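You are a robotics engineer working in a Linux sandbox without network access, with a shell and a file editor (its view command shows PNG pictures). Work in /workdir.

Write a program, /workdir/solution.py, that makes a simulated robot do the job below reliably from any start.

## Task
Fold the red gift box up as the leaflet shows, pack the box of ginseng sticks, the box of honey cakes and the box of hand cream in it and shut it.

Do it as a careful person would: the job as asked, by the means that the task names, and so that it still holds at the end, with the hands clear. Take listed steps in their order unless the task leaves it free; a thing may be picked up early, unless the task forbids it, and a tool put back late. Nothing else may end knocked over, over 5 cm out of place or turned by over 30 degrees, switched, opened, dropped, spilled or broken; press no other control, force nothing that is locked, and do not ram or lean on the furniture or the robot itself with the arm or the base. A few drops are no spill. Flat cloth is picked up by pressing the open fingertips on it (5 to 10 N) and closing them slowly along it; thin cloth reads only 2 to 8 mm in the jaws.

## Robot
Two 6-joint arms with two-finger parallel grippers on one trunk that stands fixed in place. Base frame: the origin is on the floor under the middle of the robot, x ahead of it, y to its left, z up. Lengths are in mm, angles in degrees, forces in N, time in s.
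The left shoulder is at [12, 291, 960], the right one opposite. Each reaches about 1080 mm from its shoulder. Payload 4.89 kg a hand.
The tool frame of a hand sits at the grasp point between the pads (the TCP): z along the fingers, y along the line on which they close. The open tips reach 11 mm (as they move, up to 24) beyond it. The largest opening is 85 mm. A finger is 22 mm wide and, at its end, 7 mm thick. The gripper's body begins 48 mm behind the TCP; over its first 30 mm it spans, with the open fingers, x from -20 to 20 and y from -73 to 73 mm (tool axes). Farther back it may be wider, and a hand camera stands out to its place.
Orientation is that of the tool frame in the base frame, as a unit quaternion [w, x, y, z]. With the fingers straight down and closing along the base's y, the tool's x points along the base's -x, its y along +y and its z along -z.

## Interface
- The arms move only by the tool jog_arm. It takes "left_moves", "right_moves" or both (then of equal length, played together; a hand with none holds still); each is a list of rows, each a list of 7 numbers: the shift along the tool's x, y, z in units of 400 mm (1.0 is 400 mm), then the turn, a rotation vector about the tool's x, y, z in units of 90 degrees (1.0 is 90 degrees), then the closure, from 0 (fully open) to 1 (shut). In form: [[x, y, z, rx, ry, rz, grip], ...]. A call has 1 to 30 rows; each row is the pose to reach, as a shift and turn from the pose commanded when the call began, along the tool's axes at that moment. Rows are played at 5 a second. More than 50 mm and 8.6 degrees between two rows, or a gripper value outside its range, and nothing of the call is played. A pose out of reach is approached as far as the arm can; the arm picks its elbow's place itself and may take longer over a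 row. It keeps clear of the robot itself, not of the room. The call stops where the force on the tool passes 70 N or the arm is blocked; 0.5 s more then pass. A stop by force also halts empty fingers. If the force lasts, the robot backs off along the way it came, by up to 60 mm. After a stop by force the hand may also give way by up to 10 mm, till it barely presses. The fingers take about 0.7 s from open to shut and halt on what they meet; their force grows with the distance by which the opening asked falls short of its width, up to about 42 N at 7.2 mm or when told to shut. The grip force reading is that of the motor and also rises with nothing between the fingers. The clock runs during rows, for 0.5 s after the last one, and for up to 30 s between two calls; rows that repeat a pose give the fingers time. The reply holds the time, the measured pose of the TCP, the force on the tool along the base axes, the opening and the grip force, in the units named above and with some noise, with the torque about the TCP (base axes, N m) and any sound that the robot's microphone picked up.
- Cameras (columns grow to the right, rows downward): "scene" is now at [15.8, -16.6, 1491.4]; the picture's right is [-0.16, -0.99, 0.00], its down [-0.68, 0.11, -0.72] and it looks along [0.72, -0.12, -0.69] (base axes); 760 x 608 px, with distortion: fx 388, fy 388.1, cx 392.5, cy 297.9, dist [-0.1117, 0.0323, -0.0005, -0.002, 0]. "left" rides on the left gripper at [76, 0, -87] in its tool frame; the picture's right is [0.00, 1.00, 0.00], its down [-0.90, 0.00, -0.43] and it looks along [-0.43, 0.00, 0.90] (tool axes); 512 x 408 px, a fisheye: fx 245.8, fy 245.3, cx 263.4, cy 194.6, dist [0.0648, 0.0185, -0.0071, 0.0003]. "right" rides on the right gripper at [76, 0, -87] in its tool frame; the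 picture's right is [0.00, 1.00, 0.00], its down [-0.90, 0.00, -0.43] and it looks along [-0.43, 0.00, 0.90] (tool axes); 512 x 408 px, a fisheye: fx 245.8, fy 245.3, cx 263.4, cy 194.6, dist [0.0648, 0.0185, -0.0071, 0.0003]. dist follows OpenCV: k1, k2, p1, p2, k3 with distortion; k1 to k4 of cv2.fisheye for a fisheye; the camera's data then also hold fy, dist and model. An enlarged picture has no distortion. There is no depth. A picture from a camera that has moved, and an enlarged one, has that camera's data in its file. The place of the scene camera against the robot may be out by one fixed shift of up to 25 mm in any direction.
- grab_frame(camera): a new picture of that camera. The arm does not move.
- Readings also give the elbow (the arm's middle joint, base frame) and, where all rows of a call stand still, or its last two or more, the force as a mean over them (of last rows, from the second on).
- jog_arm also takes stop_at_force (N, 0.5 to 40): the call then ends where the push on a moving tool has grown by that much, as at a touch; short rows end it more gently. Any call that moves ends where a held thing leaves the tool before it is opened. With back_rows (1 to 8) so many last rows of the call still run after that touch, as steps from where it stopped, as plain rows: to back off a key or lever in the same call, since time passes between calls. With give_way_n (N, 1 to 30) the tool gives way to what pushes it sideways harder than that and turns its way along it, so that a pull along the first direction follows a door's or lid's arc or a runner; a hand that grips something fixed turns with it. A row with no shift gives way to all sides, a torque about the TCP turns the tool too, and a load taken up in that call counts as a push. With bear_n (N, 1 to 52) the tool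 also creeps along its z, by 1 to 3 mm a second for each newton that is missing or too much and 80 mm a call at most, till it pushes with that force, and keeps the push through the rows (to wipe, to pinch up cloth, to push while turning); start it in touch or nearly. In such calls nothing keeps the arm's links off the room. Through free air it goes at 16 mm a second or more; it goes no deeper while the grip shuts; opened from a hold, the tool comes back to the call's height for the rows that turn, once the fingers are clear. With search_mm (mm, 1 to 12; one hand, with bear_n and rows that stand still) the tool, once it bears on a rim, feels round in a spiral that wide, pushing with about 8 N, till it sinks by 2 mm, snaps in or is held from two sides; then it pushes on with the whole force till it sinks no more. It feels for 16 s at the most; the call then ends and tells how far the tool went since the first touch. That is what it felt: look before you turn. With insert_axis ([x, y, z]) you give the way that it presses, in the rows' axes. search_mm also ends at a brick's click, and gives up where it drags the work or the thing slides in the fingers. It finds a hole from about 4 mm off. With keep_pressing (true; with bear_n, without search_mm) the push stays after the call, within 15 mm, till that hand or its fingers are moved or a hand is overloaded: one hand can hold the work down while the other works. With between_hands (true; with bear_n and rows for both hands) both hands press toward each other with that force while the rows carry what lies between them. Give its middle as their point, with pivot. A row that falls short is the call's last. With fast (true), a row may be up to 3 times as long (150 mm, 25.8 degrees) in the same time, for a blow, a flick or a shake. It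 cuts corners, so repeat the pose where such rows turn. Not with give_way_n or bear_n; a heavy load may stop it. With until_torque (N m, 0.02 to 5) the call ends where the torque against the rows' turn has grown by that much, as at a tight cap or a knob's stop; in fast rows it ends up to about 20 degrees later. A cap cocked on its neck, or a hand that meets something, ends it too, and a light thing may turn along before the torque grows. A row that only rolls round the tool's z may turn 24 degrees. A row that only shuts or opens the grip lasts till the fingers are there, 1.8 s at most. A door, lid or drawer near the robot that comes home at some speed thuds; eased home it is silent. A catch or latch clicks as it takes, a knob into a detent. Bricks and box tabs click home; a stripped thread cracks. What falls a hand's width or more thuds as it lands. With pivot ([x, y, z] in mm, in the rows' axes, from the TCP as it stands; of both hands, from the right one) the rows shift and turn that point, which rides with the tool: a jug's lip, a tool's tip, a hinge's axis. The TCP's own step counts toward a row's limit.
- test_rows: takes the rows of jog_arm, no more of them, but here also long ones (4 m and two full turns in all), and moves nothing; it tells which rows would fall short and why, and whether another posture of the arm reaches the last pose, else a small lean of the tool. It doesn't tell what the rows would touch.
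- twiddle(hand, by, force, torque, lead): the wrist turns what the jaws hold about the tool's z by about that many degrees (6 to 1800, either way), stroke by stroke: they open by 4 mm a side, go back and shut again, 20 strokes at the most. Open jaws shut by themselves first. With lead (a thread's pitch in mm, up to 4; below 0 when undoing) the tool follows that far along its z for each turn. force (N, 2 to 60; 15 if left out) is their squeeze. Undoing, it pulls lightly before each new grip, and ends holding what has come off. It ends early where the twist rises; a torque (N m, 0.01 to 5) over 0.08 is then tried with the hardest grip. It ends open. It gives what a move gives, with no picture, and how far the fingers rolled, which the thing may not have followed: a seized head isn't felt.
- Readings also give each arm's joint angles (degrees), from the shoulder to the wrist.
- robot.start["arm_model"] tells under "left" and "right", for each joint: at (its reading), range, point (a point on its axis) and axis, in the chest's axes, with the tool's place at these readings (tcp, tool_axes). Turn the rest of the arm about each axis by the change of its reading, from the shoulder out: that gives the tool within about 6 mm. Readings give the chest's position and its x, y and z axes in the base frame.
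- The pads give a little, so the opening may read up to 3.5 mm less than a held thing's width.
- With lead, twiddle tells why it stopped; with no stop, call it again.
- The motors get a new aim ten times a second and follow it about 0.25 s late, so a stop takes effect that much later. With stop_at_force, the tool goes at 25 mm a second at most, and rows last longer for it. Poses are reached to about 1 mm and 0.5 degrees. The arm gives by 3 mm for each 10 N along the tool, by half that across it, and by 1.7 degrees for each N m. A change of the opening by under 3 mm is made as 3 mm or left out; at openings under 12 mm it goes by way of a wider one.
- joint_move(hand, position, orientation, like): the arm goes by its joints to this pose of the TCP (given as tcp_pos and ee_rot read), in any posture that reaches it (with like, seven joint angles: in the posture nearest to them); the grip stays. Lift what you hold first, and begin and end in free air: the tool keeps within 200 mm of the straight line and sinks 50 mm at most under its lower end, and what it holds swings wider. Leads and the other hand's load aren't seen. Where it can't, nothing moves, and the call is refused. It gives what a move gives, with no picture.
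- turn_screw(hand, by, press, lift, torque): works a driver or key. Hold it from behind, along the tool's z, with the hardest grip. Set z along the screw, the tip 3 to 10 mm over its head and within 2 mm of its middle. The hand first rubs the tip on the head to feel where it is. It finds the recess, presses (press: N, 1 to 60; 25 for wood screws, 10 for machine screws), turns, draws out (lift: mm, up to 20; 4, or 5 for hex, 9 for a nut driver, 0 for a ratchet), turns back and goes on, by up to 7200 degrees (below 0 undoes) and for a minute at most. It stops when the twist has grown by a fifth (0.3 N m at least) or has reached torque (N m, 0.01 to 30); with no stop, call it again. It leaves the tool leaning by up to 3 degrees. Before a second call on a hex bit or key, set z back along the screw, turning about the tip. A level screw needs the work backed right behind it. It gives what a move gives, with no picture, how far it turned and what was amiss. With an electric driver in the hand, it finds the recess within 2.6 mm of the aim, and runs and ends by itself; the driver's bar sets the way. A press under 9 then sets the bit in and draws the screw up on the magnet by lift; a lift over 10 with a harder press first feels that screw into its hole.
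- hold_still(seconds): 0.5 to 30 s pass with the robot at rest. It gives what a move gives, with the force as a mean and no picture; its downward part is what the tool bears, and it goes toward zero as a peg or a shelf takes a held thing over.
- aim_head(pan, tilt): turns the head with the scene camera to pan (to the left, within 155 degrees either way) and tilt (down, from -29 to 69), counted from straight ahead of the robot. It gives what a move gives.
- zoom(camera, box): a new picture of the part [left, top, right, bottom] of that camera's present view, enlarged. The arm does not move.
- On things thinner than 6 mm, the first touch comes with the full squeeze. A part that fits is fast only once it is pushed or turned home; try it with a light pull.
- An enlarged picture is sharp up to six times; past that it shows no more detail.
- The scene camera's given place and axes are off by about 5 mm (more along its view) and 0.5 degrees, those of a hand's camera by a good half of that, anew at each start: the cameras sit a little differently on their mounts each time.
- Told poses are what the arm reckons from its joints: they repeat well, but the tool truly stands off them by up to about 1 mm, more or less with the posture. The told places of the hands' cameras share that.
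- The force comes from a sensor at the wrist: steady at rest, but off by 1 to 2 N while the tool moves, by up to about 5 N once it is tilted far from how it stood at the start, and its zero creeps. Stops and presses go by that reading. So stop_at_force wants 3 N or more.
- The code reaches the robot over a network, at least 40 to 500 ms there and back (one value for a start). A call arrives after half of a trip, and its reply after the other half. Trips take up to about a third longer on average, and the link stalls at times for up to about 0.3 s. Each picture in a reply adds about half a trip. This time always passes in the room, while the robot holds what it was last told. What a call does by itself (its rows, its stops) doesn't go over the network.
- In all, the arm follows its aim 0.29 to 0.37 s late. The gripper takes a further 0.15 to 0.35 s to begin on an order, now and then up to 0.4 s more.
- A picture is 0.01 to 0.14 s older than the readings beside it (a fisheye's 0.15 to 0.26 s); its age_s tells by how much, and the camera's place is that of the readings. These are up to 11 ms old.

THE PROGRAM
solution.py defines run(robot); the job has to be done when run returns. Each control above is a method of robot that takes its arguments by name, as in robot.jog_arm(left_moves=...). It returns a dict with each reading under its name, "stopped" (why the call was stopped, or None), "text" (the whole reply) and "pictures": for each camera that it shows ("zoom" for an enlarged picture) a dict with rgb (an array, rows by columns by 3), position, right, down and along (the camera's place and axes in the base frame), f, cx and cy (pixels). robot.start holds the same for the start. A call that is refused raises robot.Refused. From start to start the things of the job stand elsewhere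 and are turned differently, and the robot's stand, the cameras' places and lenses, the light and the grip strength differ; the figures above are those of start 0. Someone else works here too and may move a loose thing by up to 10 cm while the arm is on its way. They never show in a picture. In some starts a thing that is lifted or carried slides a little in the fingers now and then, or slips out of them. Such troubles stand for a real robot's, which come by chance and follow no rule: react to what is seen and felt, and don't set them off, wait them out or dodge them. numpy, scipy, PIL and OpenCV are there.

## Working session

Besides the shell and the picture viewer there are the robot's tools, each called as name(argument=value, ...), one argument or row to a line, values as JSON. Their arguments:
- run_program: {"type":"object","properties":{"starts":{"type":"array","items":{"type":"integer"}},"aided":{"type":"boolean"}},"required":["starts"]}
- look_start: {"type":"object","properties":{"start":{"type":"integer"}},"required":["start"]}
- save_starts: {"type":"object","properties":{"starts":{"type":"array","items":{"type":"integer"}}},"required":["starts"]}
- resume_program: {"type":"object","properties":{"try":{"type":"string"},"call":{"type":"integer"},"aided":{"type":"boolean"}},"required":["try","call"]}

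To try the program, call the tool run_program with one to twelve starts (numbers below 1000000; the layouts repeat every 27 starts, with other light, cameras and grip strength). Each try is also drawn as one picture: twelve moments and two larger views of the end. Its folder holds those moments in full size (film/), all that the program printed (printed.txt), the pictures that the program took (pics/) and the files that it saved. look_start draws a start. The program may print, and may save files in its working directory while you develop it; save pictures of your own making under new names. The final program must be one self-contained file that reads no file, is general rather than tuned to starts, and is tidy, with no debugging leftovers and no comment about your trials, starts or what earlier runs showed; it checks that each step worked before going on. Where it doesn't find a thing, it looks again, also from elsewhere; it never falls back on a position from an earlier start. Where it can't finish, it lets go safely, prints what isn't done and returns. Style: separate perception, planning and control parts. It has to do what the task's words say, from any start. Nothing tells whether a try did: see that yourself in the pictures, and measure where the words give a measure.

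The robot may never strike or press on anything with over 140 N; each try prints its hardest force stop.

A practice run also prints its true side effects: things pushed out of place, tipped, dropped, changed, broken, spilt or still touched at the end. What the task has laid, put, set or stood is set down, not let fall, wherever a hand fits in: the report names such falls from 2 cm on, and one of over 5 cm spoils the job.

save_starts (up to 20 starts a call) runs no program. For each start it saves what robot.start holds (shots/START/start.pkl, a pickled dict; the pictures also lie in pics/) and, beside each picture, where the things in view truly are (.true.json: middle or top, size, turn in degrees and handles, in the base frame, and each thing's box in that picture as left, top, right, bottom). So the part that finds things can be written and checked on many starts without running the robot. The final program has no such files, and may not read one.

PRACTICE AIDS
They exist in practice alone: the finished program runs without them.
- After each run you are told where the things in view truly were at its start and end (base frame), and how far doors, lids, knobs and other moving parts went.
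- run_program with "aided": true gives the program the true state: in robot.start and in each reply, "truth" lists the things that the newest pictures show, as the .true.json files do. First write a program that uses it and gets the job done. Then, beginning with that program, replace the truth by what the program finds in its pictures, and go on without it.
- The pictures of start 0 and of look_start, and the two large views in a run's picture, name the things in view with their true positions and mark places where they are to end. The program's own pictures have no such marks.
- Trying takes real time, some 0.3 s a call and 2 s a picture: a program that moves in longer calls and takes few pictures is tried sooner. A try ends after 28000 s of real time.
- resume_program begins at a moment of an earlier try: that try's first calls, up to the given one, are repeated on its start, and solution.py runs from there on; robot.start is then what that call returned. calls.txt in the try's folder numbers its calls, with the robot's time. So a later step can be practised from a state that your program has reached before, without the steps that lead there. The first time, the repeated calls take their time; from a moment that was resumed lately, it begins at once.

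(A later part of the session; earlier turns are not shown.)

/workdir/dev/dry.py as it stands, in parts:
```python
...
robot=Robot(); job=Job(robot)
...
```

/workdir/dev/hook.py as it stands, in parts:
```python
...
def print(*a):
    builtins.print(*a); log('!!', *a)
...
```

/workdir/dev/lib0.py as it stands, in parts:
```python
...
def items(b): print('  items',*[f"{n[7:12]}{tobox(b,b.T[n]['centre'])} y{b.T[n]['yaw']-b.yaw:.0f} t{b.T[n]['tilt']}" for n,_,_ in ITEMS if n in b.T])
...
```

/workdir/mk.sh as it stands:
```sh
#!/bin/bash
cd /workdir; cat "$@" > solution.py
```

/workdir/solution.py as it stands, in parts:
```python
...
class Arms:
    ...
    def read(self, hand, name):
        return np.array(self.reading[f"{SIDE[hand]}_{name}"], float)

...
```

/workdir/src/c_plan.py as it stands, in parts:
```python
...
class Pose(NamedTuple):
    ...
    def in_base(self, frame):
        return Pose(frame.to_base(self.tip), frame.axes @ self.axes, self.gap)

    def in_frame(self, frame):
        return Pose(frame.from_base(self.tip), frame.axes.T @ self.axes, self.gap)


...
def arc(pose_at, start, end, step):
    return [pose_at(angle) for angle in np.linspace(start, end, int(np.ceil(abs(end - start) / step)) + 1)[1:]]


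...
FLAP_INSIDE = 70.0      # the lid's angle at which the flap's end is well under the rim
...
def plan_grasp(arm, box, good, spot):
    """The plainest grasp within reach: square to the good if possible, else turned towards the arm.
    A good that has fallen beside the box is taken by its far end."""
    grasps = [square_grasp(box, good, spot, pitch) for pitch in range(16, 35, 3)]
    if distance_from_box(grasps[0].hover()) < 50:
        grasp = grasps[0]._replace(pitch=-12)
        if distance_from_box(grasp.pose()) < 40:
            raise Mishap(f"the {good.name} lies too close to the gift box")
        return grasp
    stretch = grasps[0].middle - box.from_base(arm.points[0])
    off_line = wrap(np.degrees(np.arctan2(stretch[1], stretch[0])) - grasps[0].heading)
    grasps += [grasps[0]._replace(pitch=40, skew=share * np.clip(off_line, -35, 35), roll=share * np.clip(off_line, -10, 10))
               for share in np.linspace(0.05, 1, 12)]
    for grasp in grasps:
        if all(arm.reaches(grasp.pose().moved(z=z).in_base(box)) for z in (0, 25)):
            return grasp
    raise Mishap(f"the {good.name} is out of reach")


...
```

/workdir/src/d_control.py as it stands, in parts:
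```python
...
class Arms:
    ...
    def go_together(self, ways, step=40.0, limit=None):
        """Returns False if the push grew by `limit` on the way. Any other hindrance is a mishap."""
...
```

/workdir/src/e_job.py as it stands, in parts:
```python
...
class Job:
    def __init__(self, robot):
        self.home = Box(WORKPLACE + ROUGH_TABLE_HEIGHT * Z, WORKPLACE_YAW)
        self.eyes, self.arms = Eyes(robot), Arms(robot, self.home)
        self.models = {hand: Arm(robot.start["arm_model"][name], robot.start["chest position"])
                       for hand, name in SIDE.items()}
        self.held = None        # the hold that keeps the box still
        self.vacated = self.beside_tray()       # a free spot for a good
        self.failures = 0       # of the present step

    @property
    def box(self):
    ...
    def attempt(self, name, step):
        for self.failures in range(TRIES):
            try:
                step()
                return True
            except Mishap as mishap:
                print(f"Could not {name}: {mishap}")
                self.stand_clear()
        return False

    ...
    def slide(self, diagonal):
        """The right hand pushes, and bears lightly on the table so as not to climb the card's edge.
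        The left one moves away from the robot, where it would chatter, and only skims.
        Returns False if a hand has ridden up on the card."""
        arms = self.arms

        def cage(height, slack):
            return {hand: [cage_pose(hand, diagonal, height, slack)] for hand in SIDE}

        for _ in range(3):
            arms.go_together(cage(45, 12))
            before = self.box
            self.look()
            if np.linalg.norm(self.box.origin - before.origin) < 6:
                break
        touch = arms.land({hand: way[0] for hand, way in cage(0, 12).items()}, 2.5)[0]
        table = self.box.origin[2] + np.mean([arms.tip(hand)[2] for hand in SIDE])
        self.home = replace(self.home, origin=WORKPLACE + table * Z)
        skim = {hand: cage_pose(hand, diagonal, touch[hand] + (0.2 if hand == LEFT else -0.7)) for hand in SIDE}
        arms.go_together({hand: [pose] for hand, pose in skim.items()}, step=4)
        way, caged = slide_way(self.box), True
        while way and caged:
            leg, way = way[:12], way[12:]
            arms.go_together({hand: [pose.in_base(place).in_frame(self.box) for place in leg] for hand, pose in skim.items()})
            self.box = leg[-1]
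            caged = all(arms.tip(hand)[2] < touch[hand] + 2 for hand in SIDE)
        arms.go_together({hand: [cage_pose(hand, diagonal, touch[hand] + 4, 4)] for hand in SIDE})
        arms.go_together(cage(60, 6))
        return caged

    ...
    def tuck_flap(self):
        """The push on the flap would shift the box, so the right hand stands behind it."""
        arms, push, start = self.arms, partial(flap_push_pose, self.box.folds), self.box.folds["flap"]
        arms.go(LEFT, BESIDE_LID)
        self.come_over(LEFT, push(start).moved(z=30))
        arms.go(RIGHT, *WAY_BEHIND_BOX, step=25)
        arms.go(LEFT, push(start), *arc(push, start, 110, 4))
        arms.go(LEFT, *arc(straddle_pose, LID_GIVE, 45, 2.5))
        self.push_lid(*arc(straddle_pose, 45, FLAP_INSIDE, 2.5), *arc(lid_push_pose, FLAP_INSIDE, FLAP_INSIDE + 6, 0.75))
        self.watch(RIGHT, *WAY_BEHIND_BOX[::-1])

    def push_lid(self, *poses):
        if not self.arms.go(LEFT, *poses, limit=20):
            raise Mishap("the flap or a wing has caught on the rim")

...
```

```bash
cd /workdir; grep -h "left the tool\|isn't in the fingers" runs/0[34]*/log.txt | cut -c1-260
```

```text
#39  l tip[-50.8  31.1   3.5] F[0.3 0.3 0. ] gap80.0 | B=46 F=89 lfe=-21 L=1 rfe=-21 box[2. 1. 2.] y1 t0 stopped in row 3 (left hand): the held thing left the tool; the commanded pose is now the measured one
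#69  l tip[-196.9    0.2    7.7] F[-0.7  0.1  0.6] gap82.8 | lbe=-17 lfe=-21 li=1 lt=-1 rbe=86 rfe=89 rw=3 box[0. 2. 1.] y1 t0 stopped in row 3 (left hand): the held thing left the tool; the commanded pose is now the measured one
#107 down-72 l tip[-86.2   0.5  25.9] F[0.1 0.2 1. ] gap27.2 | B=80 F=82 lbe=89 lfe=89 li=99 lo=89 lt=62 rbe=86 rfe=89 box[0. 0. 1.] y0 t0 stopped in row 7 (left hand): the held thing left the tool; the commanded pose is now the measured one
#26 down-72 r tip[85.9  0.5 24.7] F[-1.1 -1.1  0.7] gap27.2 | F=89 lbe=90 lfe=90 li=86 lo=90 lt=94 rbe=90 rfe=90 ri=61 ro=90 rt=99 box[0. 0. 2.] y0 t0 stopped in row 7 (right hand): the held thing left the tool; the commanded pose is now the measured one
#40 T84 l tip[-25.9  23.6 197.2] F[ 0.7 -1.6  2.2] gap7.2 | F=90 lw=96 lt=92 L=8 rbe=90 rfe=90 ri=89 rw=96 ro=90 rt=91 T=68 box[0. 1. 2.] y0 t0 stopped in row 12 (left hand): the held thing left the tool; the commanded pose is now the measured one
#81 lift_off:3 l[ -20.5 -113.5   11.2] F[-0.1 -0.2 -0.6] g60 r[118.9 197.   27.1] F[-1.2 -1.   1.2] g50 | F=11 BOX[-0.  -3.8  6. ]y0t4 stopped in row 3 (left hand): the held thing left the tool; the commanded pose is now the measured one
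#116 lift_off:3 l[-51.4  25.1   4. ] F[-0.6 -0.7 -0.2] g72 r[261.7 -49.2 165.1] F[-1.4 -1.1 -0.1] g52 |  BOX[ 0.9 -1.9  1. ]y1t0 stopped in row 3 (left hand): the held thing left the tool; the commanded pose is now the measured one
#234 lift_off:3 l[-301.9  -36.5  165.6] F[ 0.5 -1.4 -0.3] g50 r[75.6  2.4  6.7] F[ 0.4 -0.1  0.6] g48 | rfe=92 BOX[-2. -1.  1.]y0t0 stopped in row 3 (right hand): the held thing left the tool; the commanded pose is now the measured one
#236 lift_off:4 l[-302.   -36.3  165.5] F[ 0.5 -0.9 -0.1] g50 r[75.4 -2.7 77.7] F[-0.2 -0.3  0.2] g53 | rfe=86 stopped in row 3 (right hand): the held thing left the tool; the commanded pose is now the measured one
#67 lift_off:3 l[ -19.1 -112.9   12.4] F[ 0.2 -0.1 -0.2] g50 r[117.7 195.5  26.8] F[-0.6  0.7  0.8] g48 | F=11 stopped in row 3 (left hand): the held thing left the tool; the commanded pose is now the measured one
#102 lift_off:3 l[-50.6  24.7   4. ] F[ 0.1  0.4 -0.2] g70 r[262.6 -50.7 166. ] F[ 0.1  1.  -0.3] g52 |  BOX[ 0.9 -3.6  0.8]y1t0 stopped in row 3 (left hand): the held thing left the tool; the commanded pose is now the measured one
#189 watch:1 l[-209.9  -18.   157.3] F[-0.6  0.5  0.8] g42 r[87.5  3.1  4.3] F[1.3 0.1 2.3] g55 | ls=2 li=7 rfe=91 rbe=88 ro=0 BOX[8.  0.7 1. ]y0t0 stopped in row 4 (right hand): the held thing left the tool; the commanded pose is now the measured one
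#238 watch:1 l[-189.5  -15.6  155.3] F[0.1 0.9 0.4] g36 r[87.8  8.1  4.7] F[1.2 0.5 1.9] g54 | ls=5 li=1 rfe=90 rbe=88 ro=-0 BOX[10.1 -1.6  1. ]y1t0 stopped in row 4 (right hand): the held thing left the tool; the commanded pose is now the measured one
#263 watch:1 l[-192.1  -14.7  154.8] F[-0.7  0.4  0.3] g37 r[87.8  7.9  5.4] F[ 1.8 -0.3  1.8] g54 | ls=7 li=2 rfe=88 rbe=88 ro=0 BOX[ 8.3 -2.4  1. ]y1t0 stopped in row 4 (right hand): the held thing left the tool; the commanded pose is now the measured one
#117 lift_off:3 l[-50.3  25.5   3.8] F[-0.5 -0.1  0.3] g70 |  stopped in row 3 (left hand): the held thing left the tool; the commanded pose is now the measured one
#150 lift_off:3 l[-193.6   -0.2    9.1] F[-0.7 -0.4 -0.6] g83 |  stopped in row 3 (left hand): the held thing left the tool; the commanded pose is now the measured one
#208 lift_off:3 r[92.  -3.7  4. ] F[1.3 0.4 1.6] g54 |  stopped in row 3 (right hand): the held thing left the tool; the commanded pose is now the measured one
#231 tuck_side:18 l[-94.8  -7.8  89.1] F[ 0.3  0.2 -0.2] g42 r[89.6 -0.5  3.7] F[ 1.7 -0.4  2.2] g54 | lo=48 ls=60 stopped in row 3 (left hand): the held thing left the tool; the commanded pose is now the measured one
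#255 withdraw:4 l[-98.2  -6.5 129.2] F[ 0.3 -0.2 -1. ] g12 r[87.9  2.3  4.5] F[0.6 0.2 1.9] g54 | F=84 B=87 lfe=78 ls=65 li=7 stopped in row 6 (left hand): the held thing left the tool; the commanded pose is now the measured one
#79 press:6 l[ -19.9 -112.6    2.7] F[-0.2  0.1  2.5] g61 r[170.7 196.5 126.1] F[-0.5 -1.9 -1.2] g51 |  stopped in row 1 (left hand): the held thing left the tool; the commanded pose is now the measured one
#117 lift_off:3 l[-50.4  25.2   4.1] F[0.1 0.1 0.4] g70 r[263.3 -52.4 163.5] F[-0.7 -1.6 -0.5] g52 |  stopped in row 3 (left hand): the held thing left the tool; the commanded pose is now the measured one
#231 lift_off:3 r[92. -1.  5.] F[ 0.2 -0.3  1.8] g54 |  stopped in row 3 (right hand): the held thing left the tool; the commanded pose is now the measured one
#290 tuck_side:14 l[-95.6  -0.1  23.6] F[3.1 1.  1.8] g12 r[89.  -1.7  3.8] F[ 0.3 -1.4  4.5] g54 | ls=69 li=108 stopped in row 1 (left hand): the held thing left the tool; the commanded pose is now the measured one
#382 withdraw:4 l[-90.3   3.   10.5] F[0.4 0.8 1.9] g53 r[ 95.   -6.8 116.4] F[-0.2 -0.6  0. ] g12 | rs=58 ri=36 stopped in row 4 (right hand): the held thing left the tool; the commanded pose is now the measured one
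#123 lift_off:3 l[-49.8  25.2   3.5] F[-0.1 -0.2  0. ] g70 |  row 3 (left hand): the held thing left the tool; the commanded p
#220 lift_off:3 r[91.7 -3.2  4.4] F[ 0.2 -0.6  0.8] g54 |  row 3 (right hand): the held thing left the tool; the commanded 
#95 lift_off:3 l[-50.8  25.2   4.1] F[0.4 0.3 0.1] g70 |  row 3 (left hand): the held thing left the tool; the commanded p
#194 lift_off:3 r[92.4 -3.5  3.9] F[1.8 0.6 2. ] g54 |  row 3 (right hand): the held thing left the tool; the commanded 
#77 carry:2 r[290.7 139.8  44.4] F[0.4 0.9 0.1] g41 |  honey[329.4 229.    7.9]y50t0 row 6 (right hand): the held thing left the tool; the commanded 
!! Could not pack the box of honey cakes: it isn't in the fingers
#9 experiment:5 l[ -0.6 -25.5 103. ] F[ 0.7 -3.4  2.5] g51 r[ 9.1 69.4 35.6] F[-0.5  0.  -0.7] g0 | F=90 B=91 L=58 T=110 lfe=90 lw=95 ls=93 rw=96 ro=90 rs=93 ri=87 BOX[-0.2  1.   1.1]y0t0 ginse[-6.2 -0.9 11.1]y1t0 honey[-4.2 -1.9 28.1]y0t0 hand [-2.2 -3.  45.1
#13 experiment:5 l[ -0.5 -29.7  95.1] F[ 1.3 -1.   2.2] g47 r[ 9.  69.6 35.7] F[-0.6 -0.2 -1. ] g0 | F=90 B=91 L=67 T=105 lfe=90 lw=95 ls=93 rw=96 ro=90 rs=93 ri=87 BOX[-0.2  1.   1.1]y0t0 ginse[-6.2 -0.9 11.1]y1t0 honey[-4.2 -1.9 28.1]y0t0 hand [-2.2 -3.  45.
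#12 watch:1 | L=59 T=-33 lo=90 BOX[-318.9   22.5    1.1]y65t0 ginse[-317.    16.5   11.1]y64t0 honey[-317.    17.5   28.1]y63t0 hand [-316.9   19.5   45.1]y63t0 row 13 (left hand): the held thing left the tool; the commanded 
```

```bash
cd /workdir && sed -n 262,300p runs/049_start203/calls.txt | tr '\n' ';'; ls runs/049_start203/pics | grep png | tr '\n' ' '; cat sheet.py
```

```text
262 557.8 s jog_arm;263 561.7 s jog_arm;264 561.9 s grab_frame;265 562.3 s grab_frame;266 562.6 s zoom;267 564.1 s jog_arm;268 564.4 s zoom;269 568.0 s jog_arm;270 568.2 s grab_frame;271 572.3 s jog_arm;272 572.5 s zoom;273 573.0 s zoom;274 576.2 s jog_arm;275 576.4 s grab_frame;276 577.9 s jog_arm;277 578.2 s grab_frame;278 580.5 s jog_arm;279 582.9 s jog_arm;280 584.1 s jog_arm;281 585.2 s jog_arm;282 587.5 s jog_arm;283 589.2 s jog_arm;284 590.9 s jog_arm;285 593.0 s jog_arm;286 593.2 s grab_frame;287 593.5 s grab_frame;288 593.9 s zoom;289 595.8 s jog_arm;290 597.7 s jog_arm;291 599.6 s jog_arm;292 601.3 s jog_arm;293 603.4 s jog_arm;294 606.7 s jog_arm;295 606.9 s zoom;296 608.2 s jog_arm;297 608.4 s grab_frame;298 608.7 s grab_frame;299 609.1 s zoom;300 609.7 s zoom;000_left.png 000_right.png 000_scene.png 001_scene.png 003_left.png 004_right.png 007_left.png 008_right.png 028_scene.png 030_left.png 031_right.png 032_left.png 034_right.png 037_left.png 038_right.png 039_zoom.png 041_left.png 042_right.png 043_zoom.png 051_left.png 052_right.png 053_zoom.png 068_left.png 069_right.png 070_zoom.png 098_left.png 099_right.png 100_zoom.png 110_left.png 111_right.png 112_zoom.png 122_left.png 123_right.png 124_zoom.png 135_left.png 136_right.png 137_zoom.png 146_left.png 147_right.png 148_zoom.png 155_left.png 156_right.png 157_zoom.png 163_left.png 164_right.png 165_zoom.png 171_left.png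 172_right.png 173_zoom.png 180_left.png 181_right.png 182_zoom.png 188_left.png 189_right.png 190_zoom.png 196_left.png 197_right.png 198_zoom.png 205_left.png 206_right.png 207_zoom.png 220_left.png 221_right.png 222_zoom.png 237_left.png 238_right.png 239_zoom.png 247_left.png 248_right.png 249_zoom.png 253_left.png 254_right.png 255_zoom.png 265_left.png 266_right.png 267_zoom.png 281_left.png 282_right.png 283_zoom.png 288_left.png 289_right.png 290_zoom.png 291_zoom.png 292_zoom.png 295_right.png 297_right.png 308_left.png 309_right.png 310_zoom.png 312_zoom.png 315_right.png 317_zoom.png 318_zoom.png 320_right.png 322_right.png 331_left.png 332_right.png 333_zoom.png 341_zoom.png 343_left.png 344_right.png 345_zoom.png 346_zoom.png 347_zoom.png 349_right.png 351_right.png 360_left.png 361_right.png 362_zoom.png 370_zoom.png 372_left.png 373_right.png 374_zoom.png 375_zoom.png 376_zoom.png 378_right.png 380_right.png 391_right.png 393_right.png 402_left.png 403_right.png 404_zoom.png 412_zoom.png 416_left.png 417_right.png 418_zoom.png 422_left.png 423_right.png 424_zoom.png 431_left.png 432_right.png 433_zoom.png 439_left.png 440_right.png 441_zoom.png 443_left.png 444_right.png 445_zoom.png 449_left.png 450_right.png 451_zoom.png 458_left.png 459_right.png 460_zoom.png 469_left.png 470_right.png 471_zoom.png 477_left.png 478_right.png 479_zoom.png 481_left.png 482_right.png 483_zoom.png 497_left.png 498_right.png 499_zoom.png 501_left.png #!/usr/bin/env python3
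import sys,glob,os
from PIL import Image,ImageDraw
# sheet.py [run-prefix|-] cols width [numbers...]
runs=sorted(glob.glob('/workdir/runs/*/'))
r=runs[-1] if len(sys.argv)<2 or sys.argv[1]=='-' else [x for x in runs if os.path.basename(x[:-1]).startswith(sys.argv[1])][-1]
cols=int(sys.argv[2]) if len(sys.argv)>2 else 2; w=int(sys.argv[3]) if len(sys.argv)>3 else 600
fs=[f for f in sorted(glob.glob(r+'pics/*.png')) if not os.path.basename(f).startswith('000')]
if len(sys.argv)>4:
    a=sys.argv[4:]
    if a[0][0]=='-': fs=fs[int(a[0]):]
    elif a[0] in('zoom','left','right','scene'): fs=[f for f in fs if a[0] in os.path.basename(f)]; fs=fs[int(a[1]):(int(a[2]) if len(a)>2 else None)] if len(a)>1 else fs
    else: fs=[f for f in fs if int(os.path.basename(f).split('_')[0]) in map(int,a)]
h=int(w*.8); M=Image.new('RGB',(cols*w,((len(fs)-1)//cols+1)*h))
for i,f in enumerate(fs):
    im=Image.open(f).convert('RGB').resize((w,h),Image.LANCZOS); ImageDraw.Draw(im).text((4,2),os.path.basename(f)[:-4],fill=(0,255,0),font_size=16); M.paste(im,(i%cols*w,i//cols*h))
M.save('/workdir/tmp/s.jpg',quality=88); print(r,len(fs))
```

```bash
cd /workdir && python3 sheet.py 049_start203 3 480 295 297 309 310 312 315 317 320 341
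```

```text
/workdir/runs/049_start203/ 9
```

View /workdir/tmp/s.jpg

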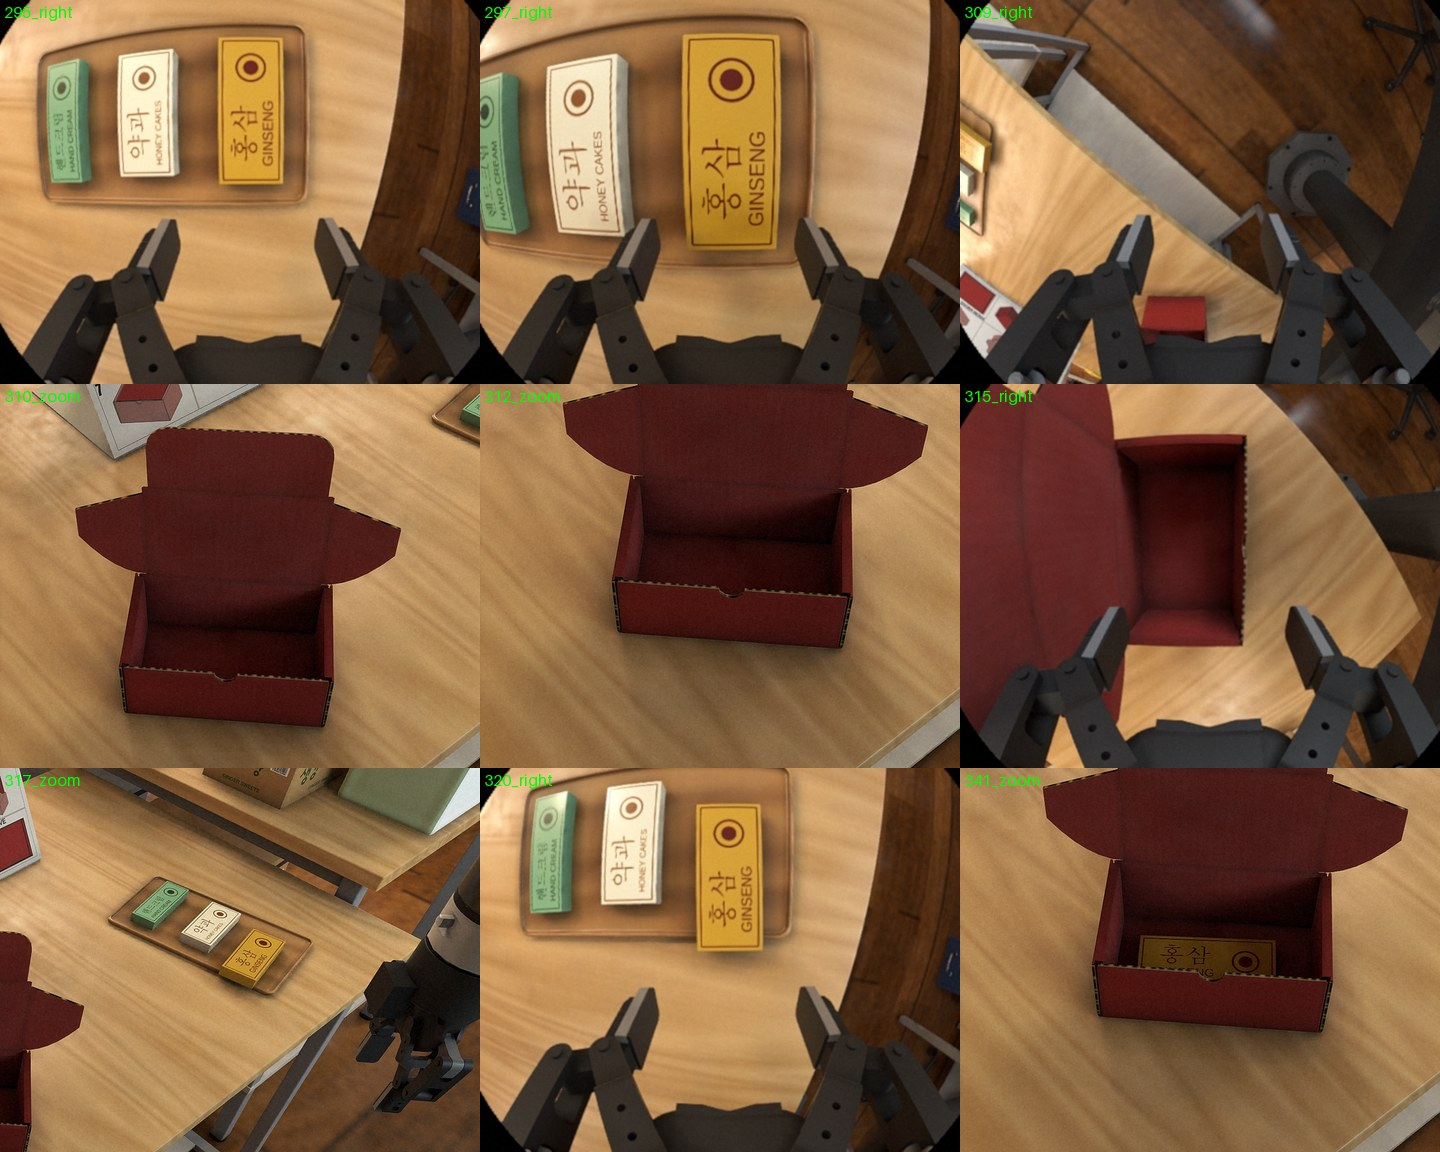

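```bash
cd /workdir && cat > tmp/unused.py <<'E'
import ast,re,sys
s=open('/workdir/solution.py').read(); t=ast.parse(s)
names=set()
for n in ast.walk(t):
    if isinstance(n,(ast.FunctionDef,ast.ClassDef)): names.add(n.name)
    if isinstance(n,(ast.Import,ast.ImportFrom)): names|={(a.asname or a.name).split('.')[0] for a in n.names}
    if isinstance(n,ast.Attribute) and isinstance(n.ctx,ast.Store): names.add(n.attr)
for n in t.body:
    if isinstance(n,ast.Assign): names|={x.id for a in n.targets for x in ast.walk(a) if isinstance(x,ast.Name)}
print('once:',[n for n in names if len(re.findall(r'\b'+n+r'\b',s))<2])
for f in ast.walk(t):
    if isinstance(f,ast.FunctionDef):
        loads={x.id for x in ast.walk(f) if isinstance(x,ast.Name) and isinstance(x.ctx,ast.Load)}
        st={x.id for x in ast.walk(f) if isinstance(x,ast.Name) and isinstance(x.ctx,ast.Store)}|{a.arg for a in f.args.args}
        u=st-loads-{'_','self'}
        if u: print(f.name,u)
print('long',[(i+1,len(l)) for i,l in enumerate(s.split('\n')) if len(l)>120])
E
python3 tmp/unused.py; grep -n "^#\|# \|\"\"\"" solution.py | wc -l
```

```text
once: ['run']
long [(1043, 125), (1434, 126), (1743, 121)]
142
```

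```bash
cd /workdir && python3 - <<'E'
p='src/e_job.py'; s=open(p).read()
s=s.replace("""        self.failures = 0       # of the present step
""","""        self.failures = 0       # of the present step
        self.troubles = (Mishap, robot.Refused)
""")
s=s.replace("""            except Mishap as mishap:
                print(f"Could not {name}: {mishap}")""","""            except self.troubles as trouble:
                print(f"Could not {name}: {trouble}")""")
s=s.replace("""                except Mishap as mishap:
                    print(f"While taking the hands away: {mishap}")""","""                except self.troubles as trouble:
                    print(f"While taking the hands away: {trouble}")""")
s=s.replace("""            arms.go_together({hand: [pose.in_base(place).in_frame(self.box) for place in leg] for hand, pose in skim.items()})
""","""            arms.go_together({hand: [pose.in_base(place).in_frame(self.box) for place in leg]
                              for hand, pose in skim.items()})
""")
s=s.replace("""        self.push_lid(*arc(straddle_pose, 45, FLAP_INSIDE, 2.5), *arc(lid_push_pose, FLAP_INSIDE, FLAP_INSIDE + 6, 0.75))
""","""        self.push_lid(*arc(straddle_pose, 45, FLAP_INSIDE, 2.5),
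                      *arc(lid_push_pose, FLAP_INSIDE, FLAP_INSIDE + 6, 0.75))
""")
open(p,'w').write(s)
p='src/c_plan.py'; s=open(p).read()
s=s.replace("""    grasps += [grasps[0]._replace(pitch=40, skew=share * np.clip(off_line, -35, 35), roll=share * np.clip(off_line, -10, 10))
               for share in np.linspace(0.05, 1, 12)]
""","""    skew, roll = np.clip(off_line, -35, 35), np.clip(off_line, -10, 10)
    grasps += [grasps[0]._replace(pitch=40, skew=share * skew, roll=share * roll) for share in np.linspace(0.05, 1, 12)]
""")
open(p,'w').write(s)
E
grep -n "Refused" dev/*.py | head; ./mk.sh src/*.py && python3 tmp/unused.py; ./mk.sh src/*.py dev/hook.py; timeout 500 python3 dev/dry.py 1 2>&1 | tail -8
```

```text
dev/hook.py:24:        if k == 'Refused': return f
once: ['run']
long []
Traceback (most recent call last):
  File "/workdir/dev/dry.py", line 57, in <module>
    robot=Robot(); job=Job(robot)
                       ~~~^^^^^^^
  File "<string>", line 1252, in __init__
AttributeError: 'Robot' object has no attribute 'Refused'
```

```bash
cd /workdir && sed -i 's/^class Robot\(.*\):$/class Robot\1:\n    Refused = ValueError/' dev/dry.py && timeout 500 python3 dev/dry.py 1 2>&1 | tail -8 | cut -c1-200
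```

```text
13 lock the right inner wall 119 318s
14 pack the box of ginseng sticks 129 342s
15 pack the box of honey cakes 149 372s
16 pack the box of hand cream 166 397s
17 turn in the right wing 183 422s
18 turn in the left wing 193 456s
19 crease the flap 205 492s
20 shut the lid 211 515s
```

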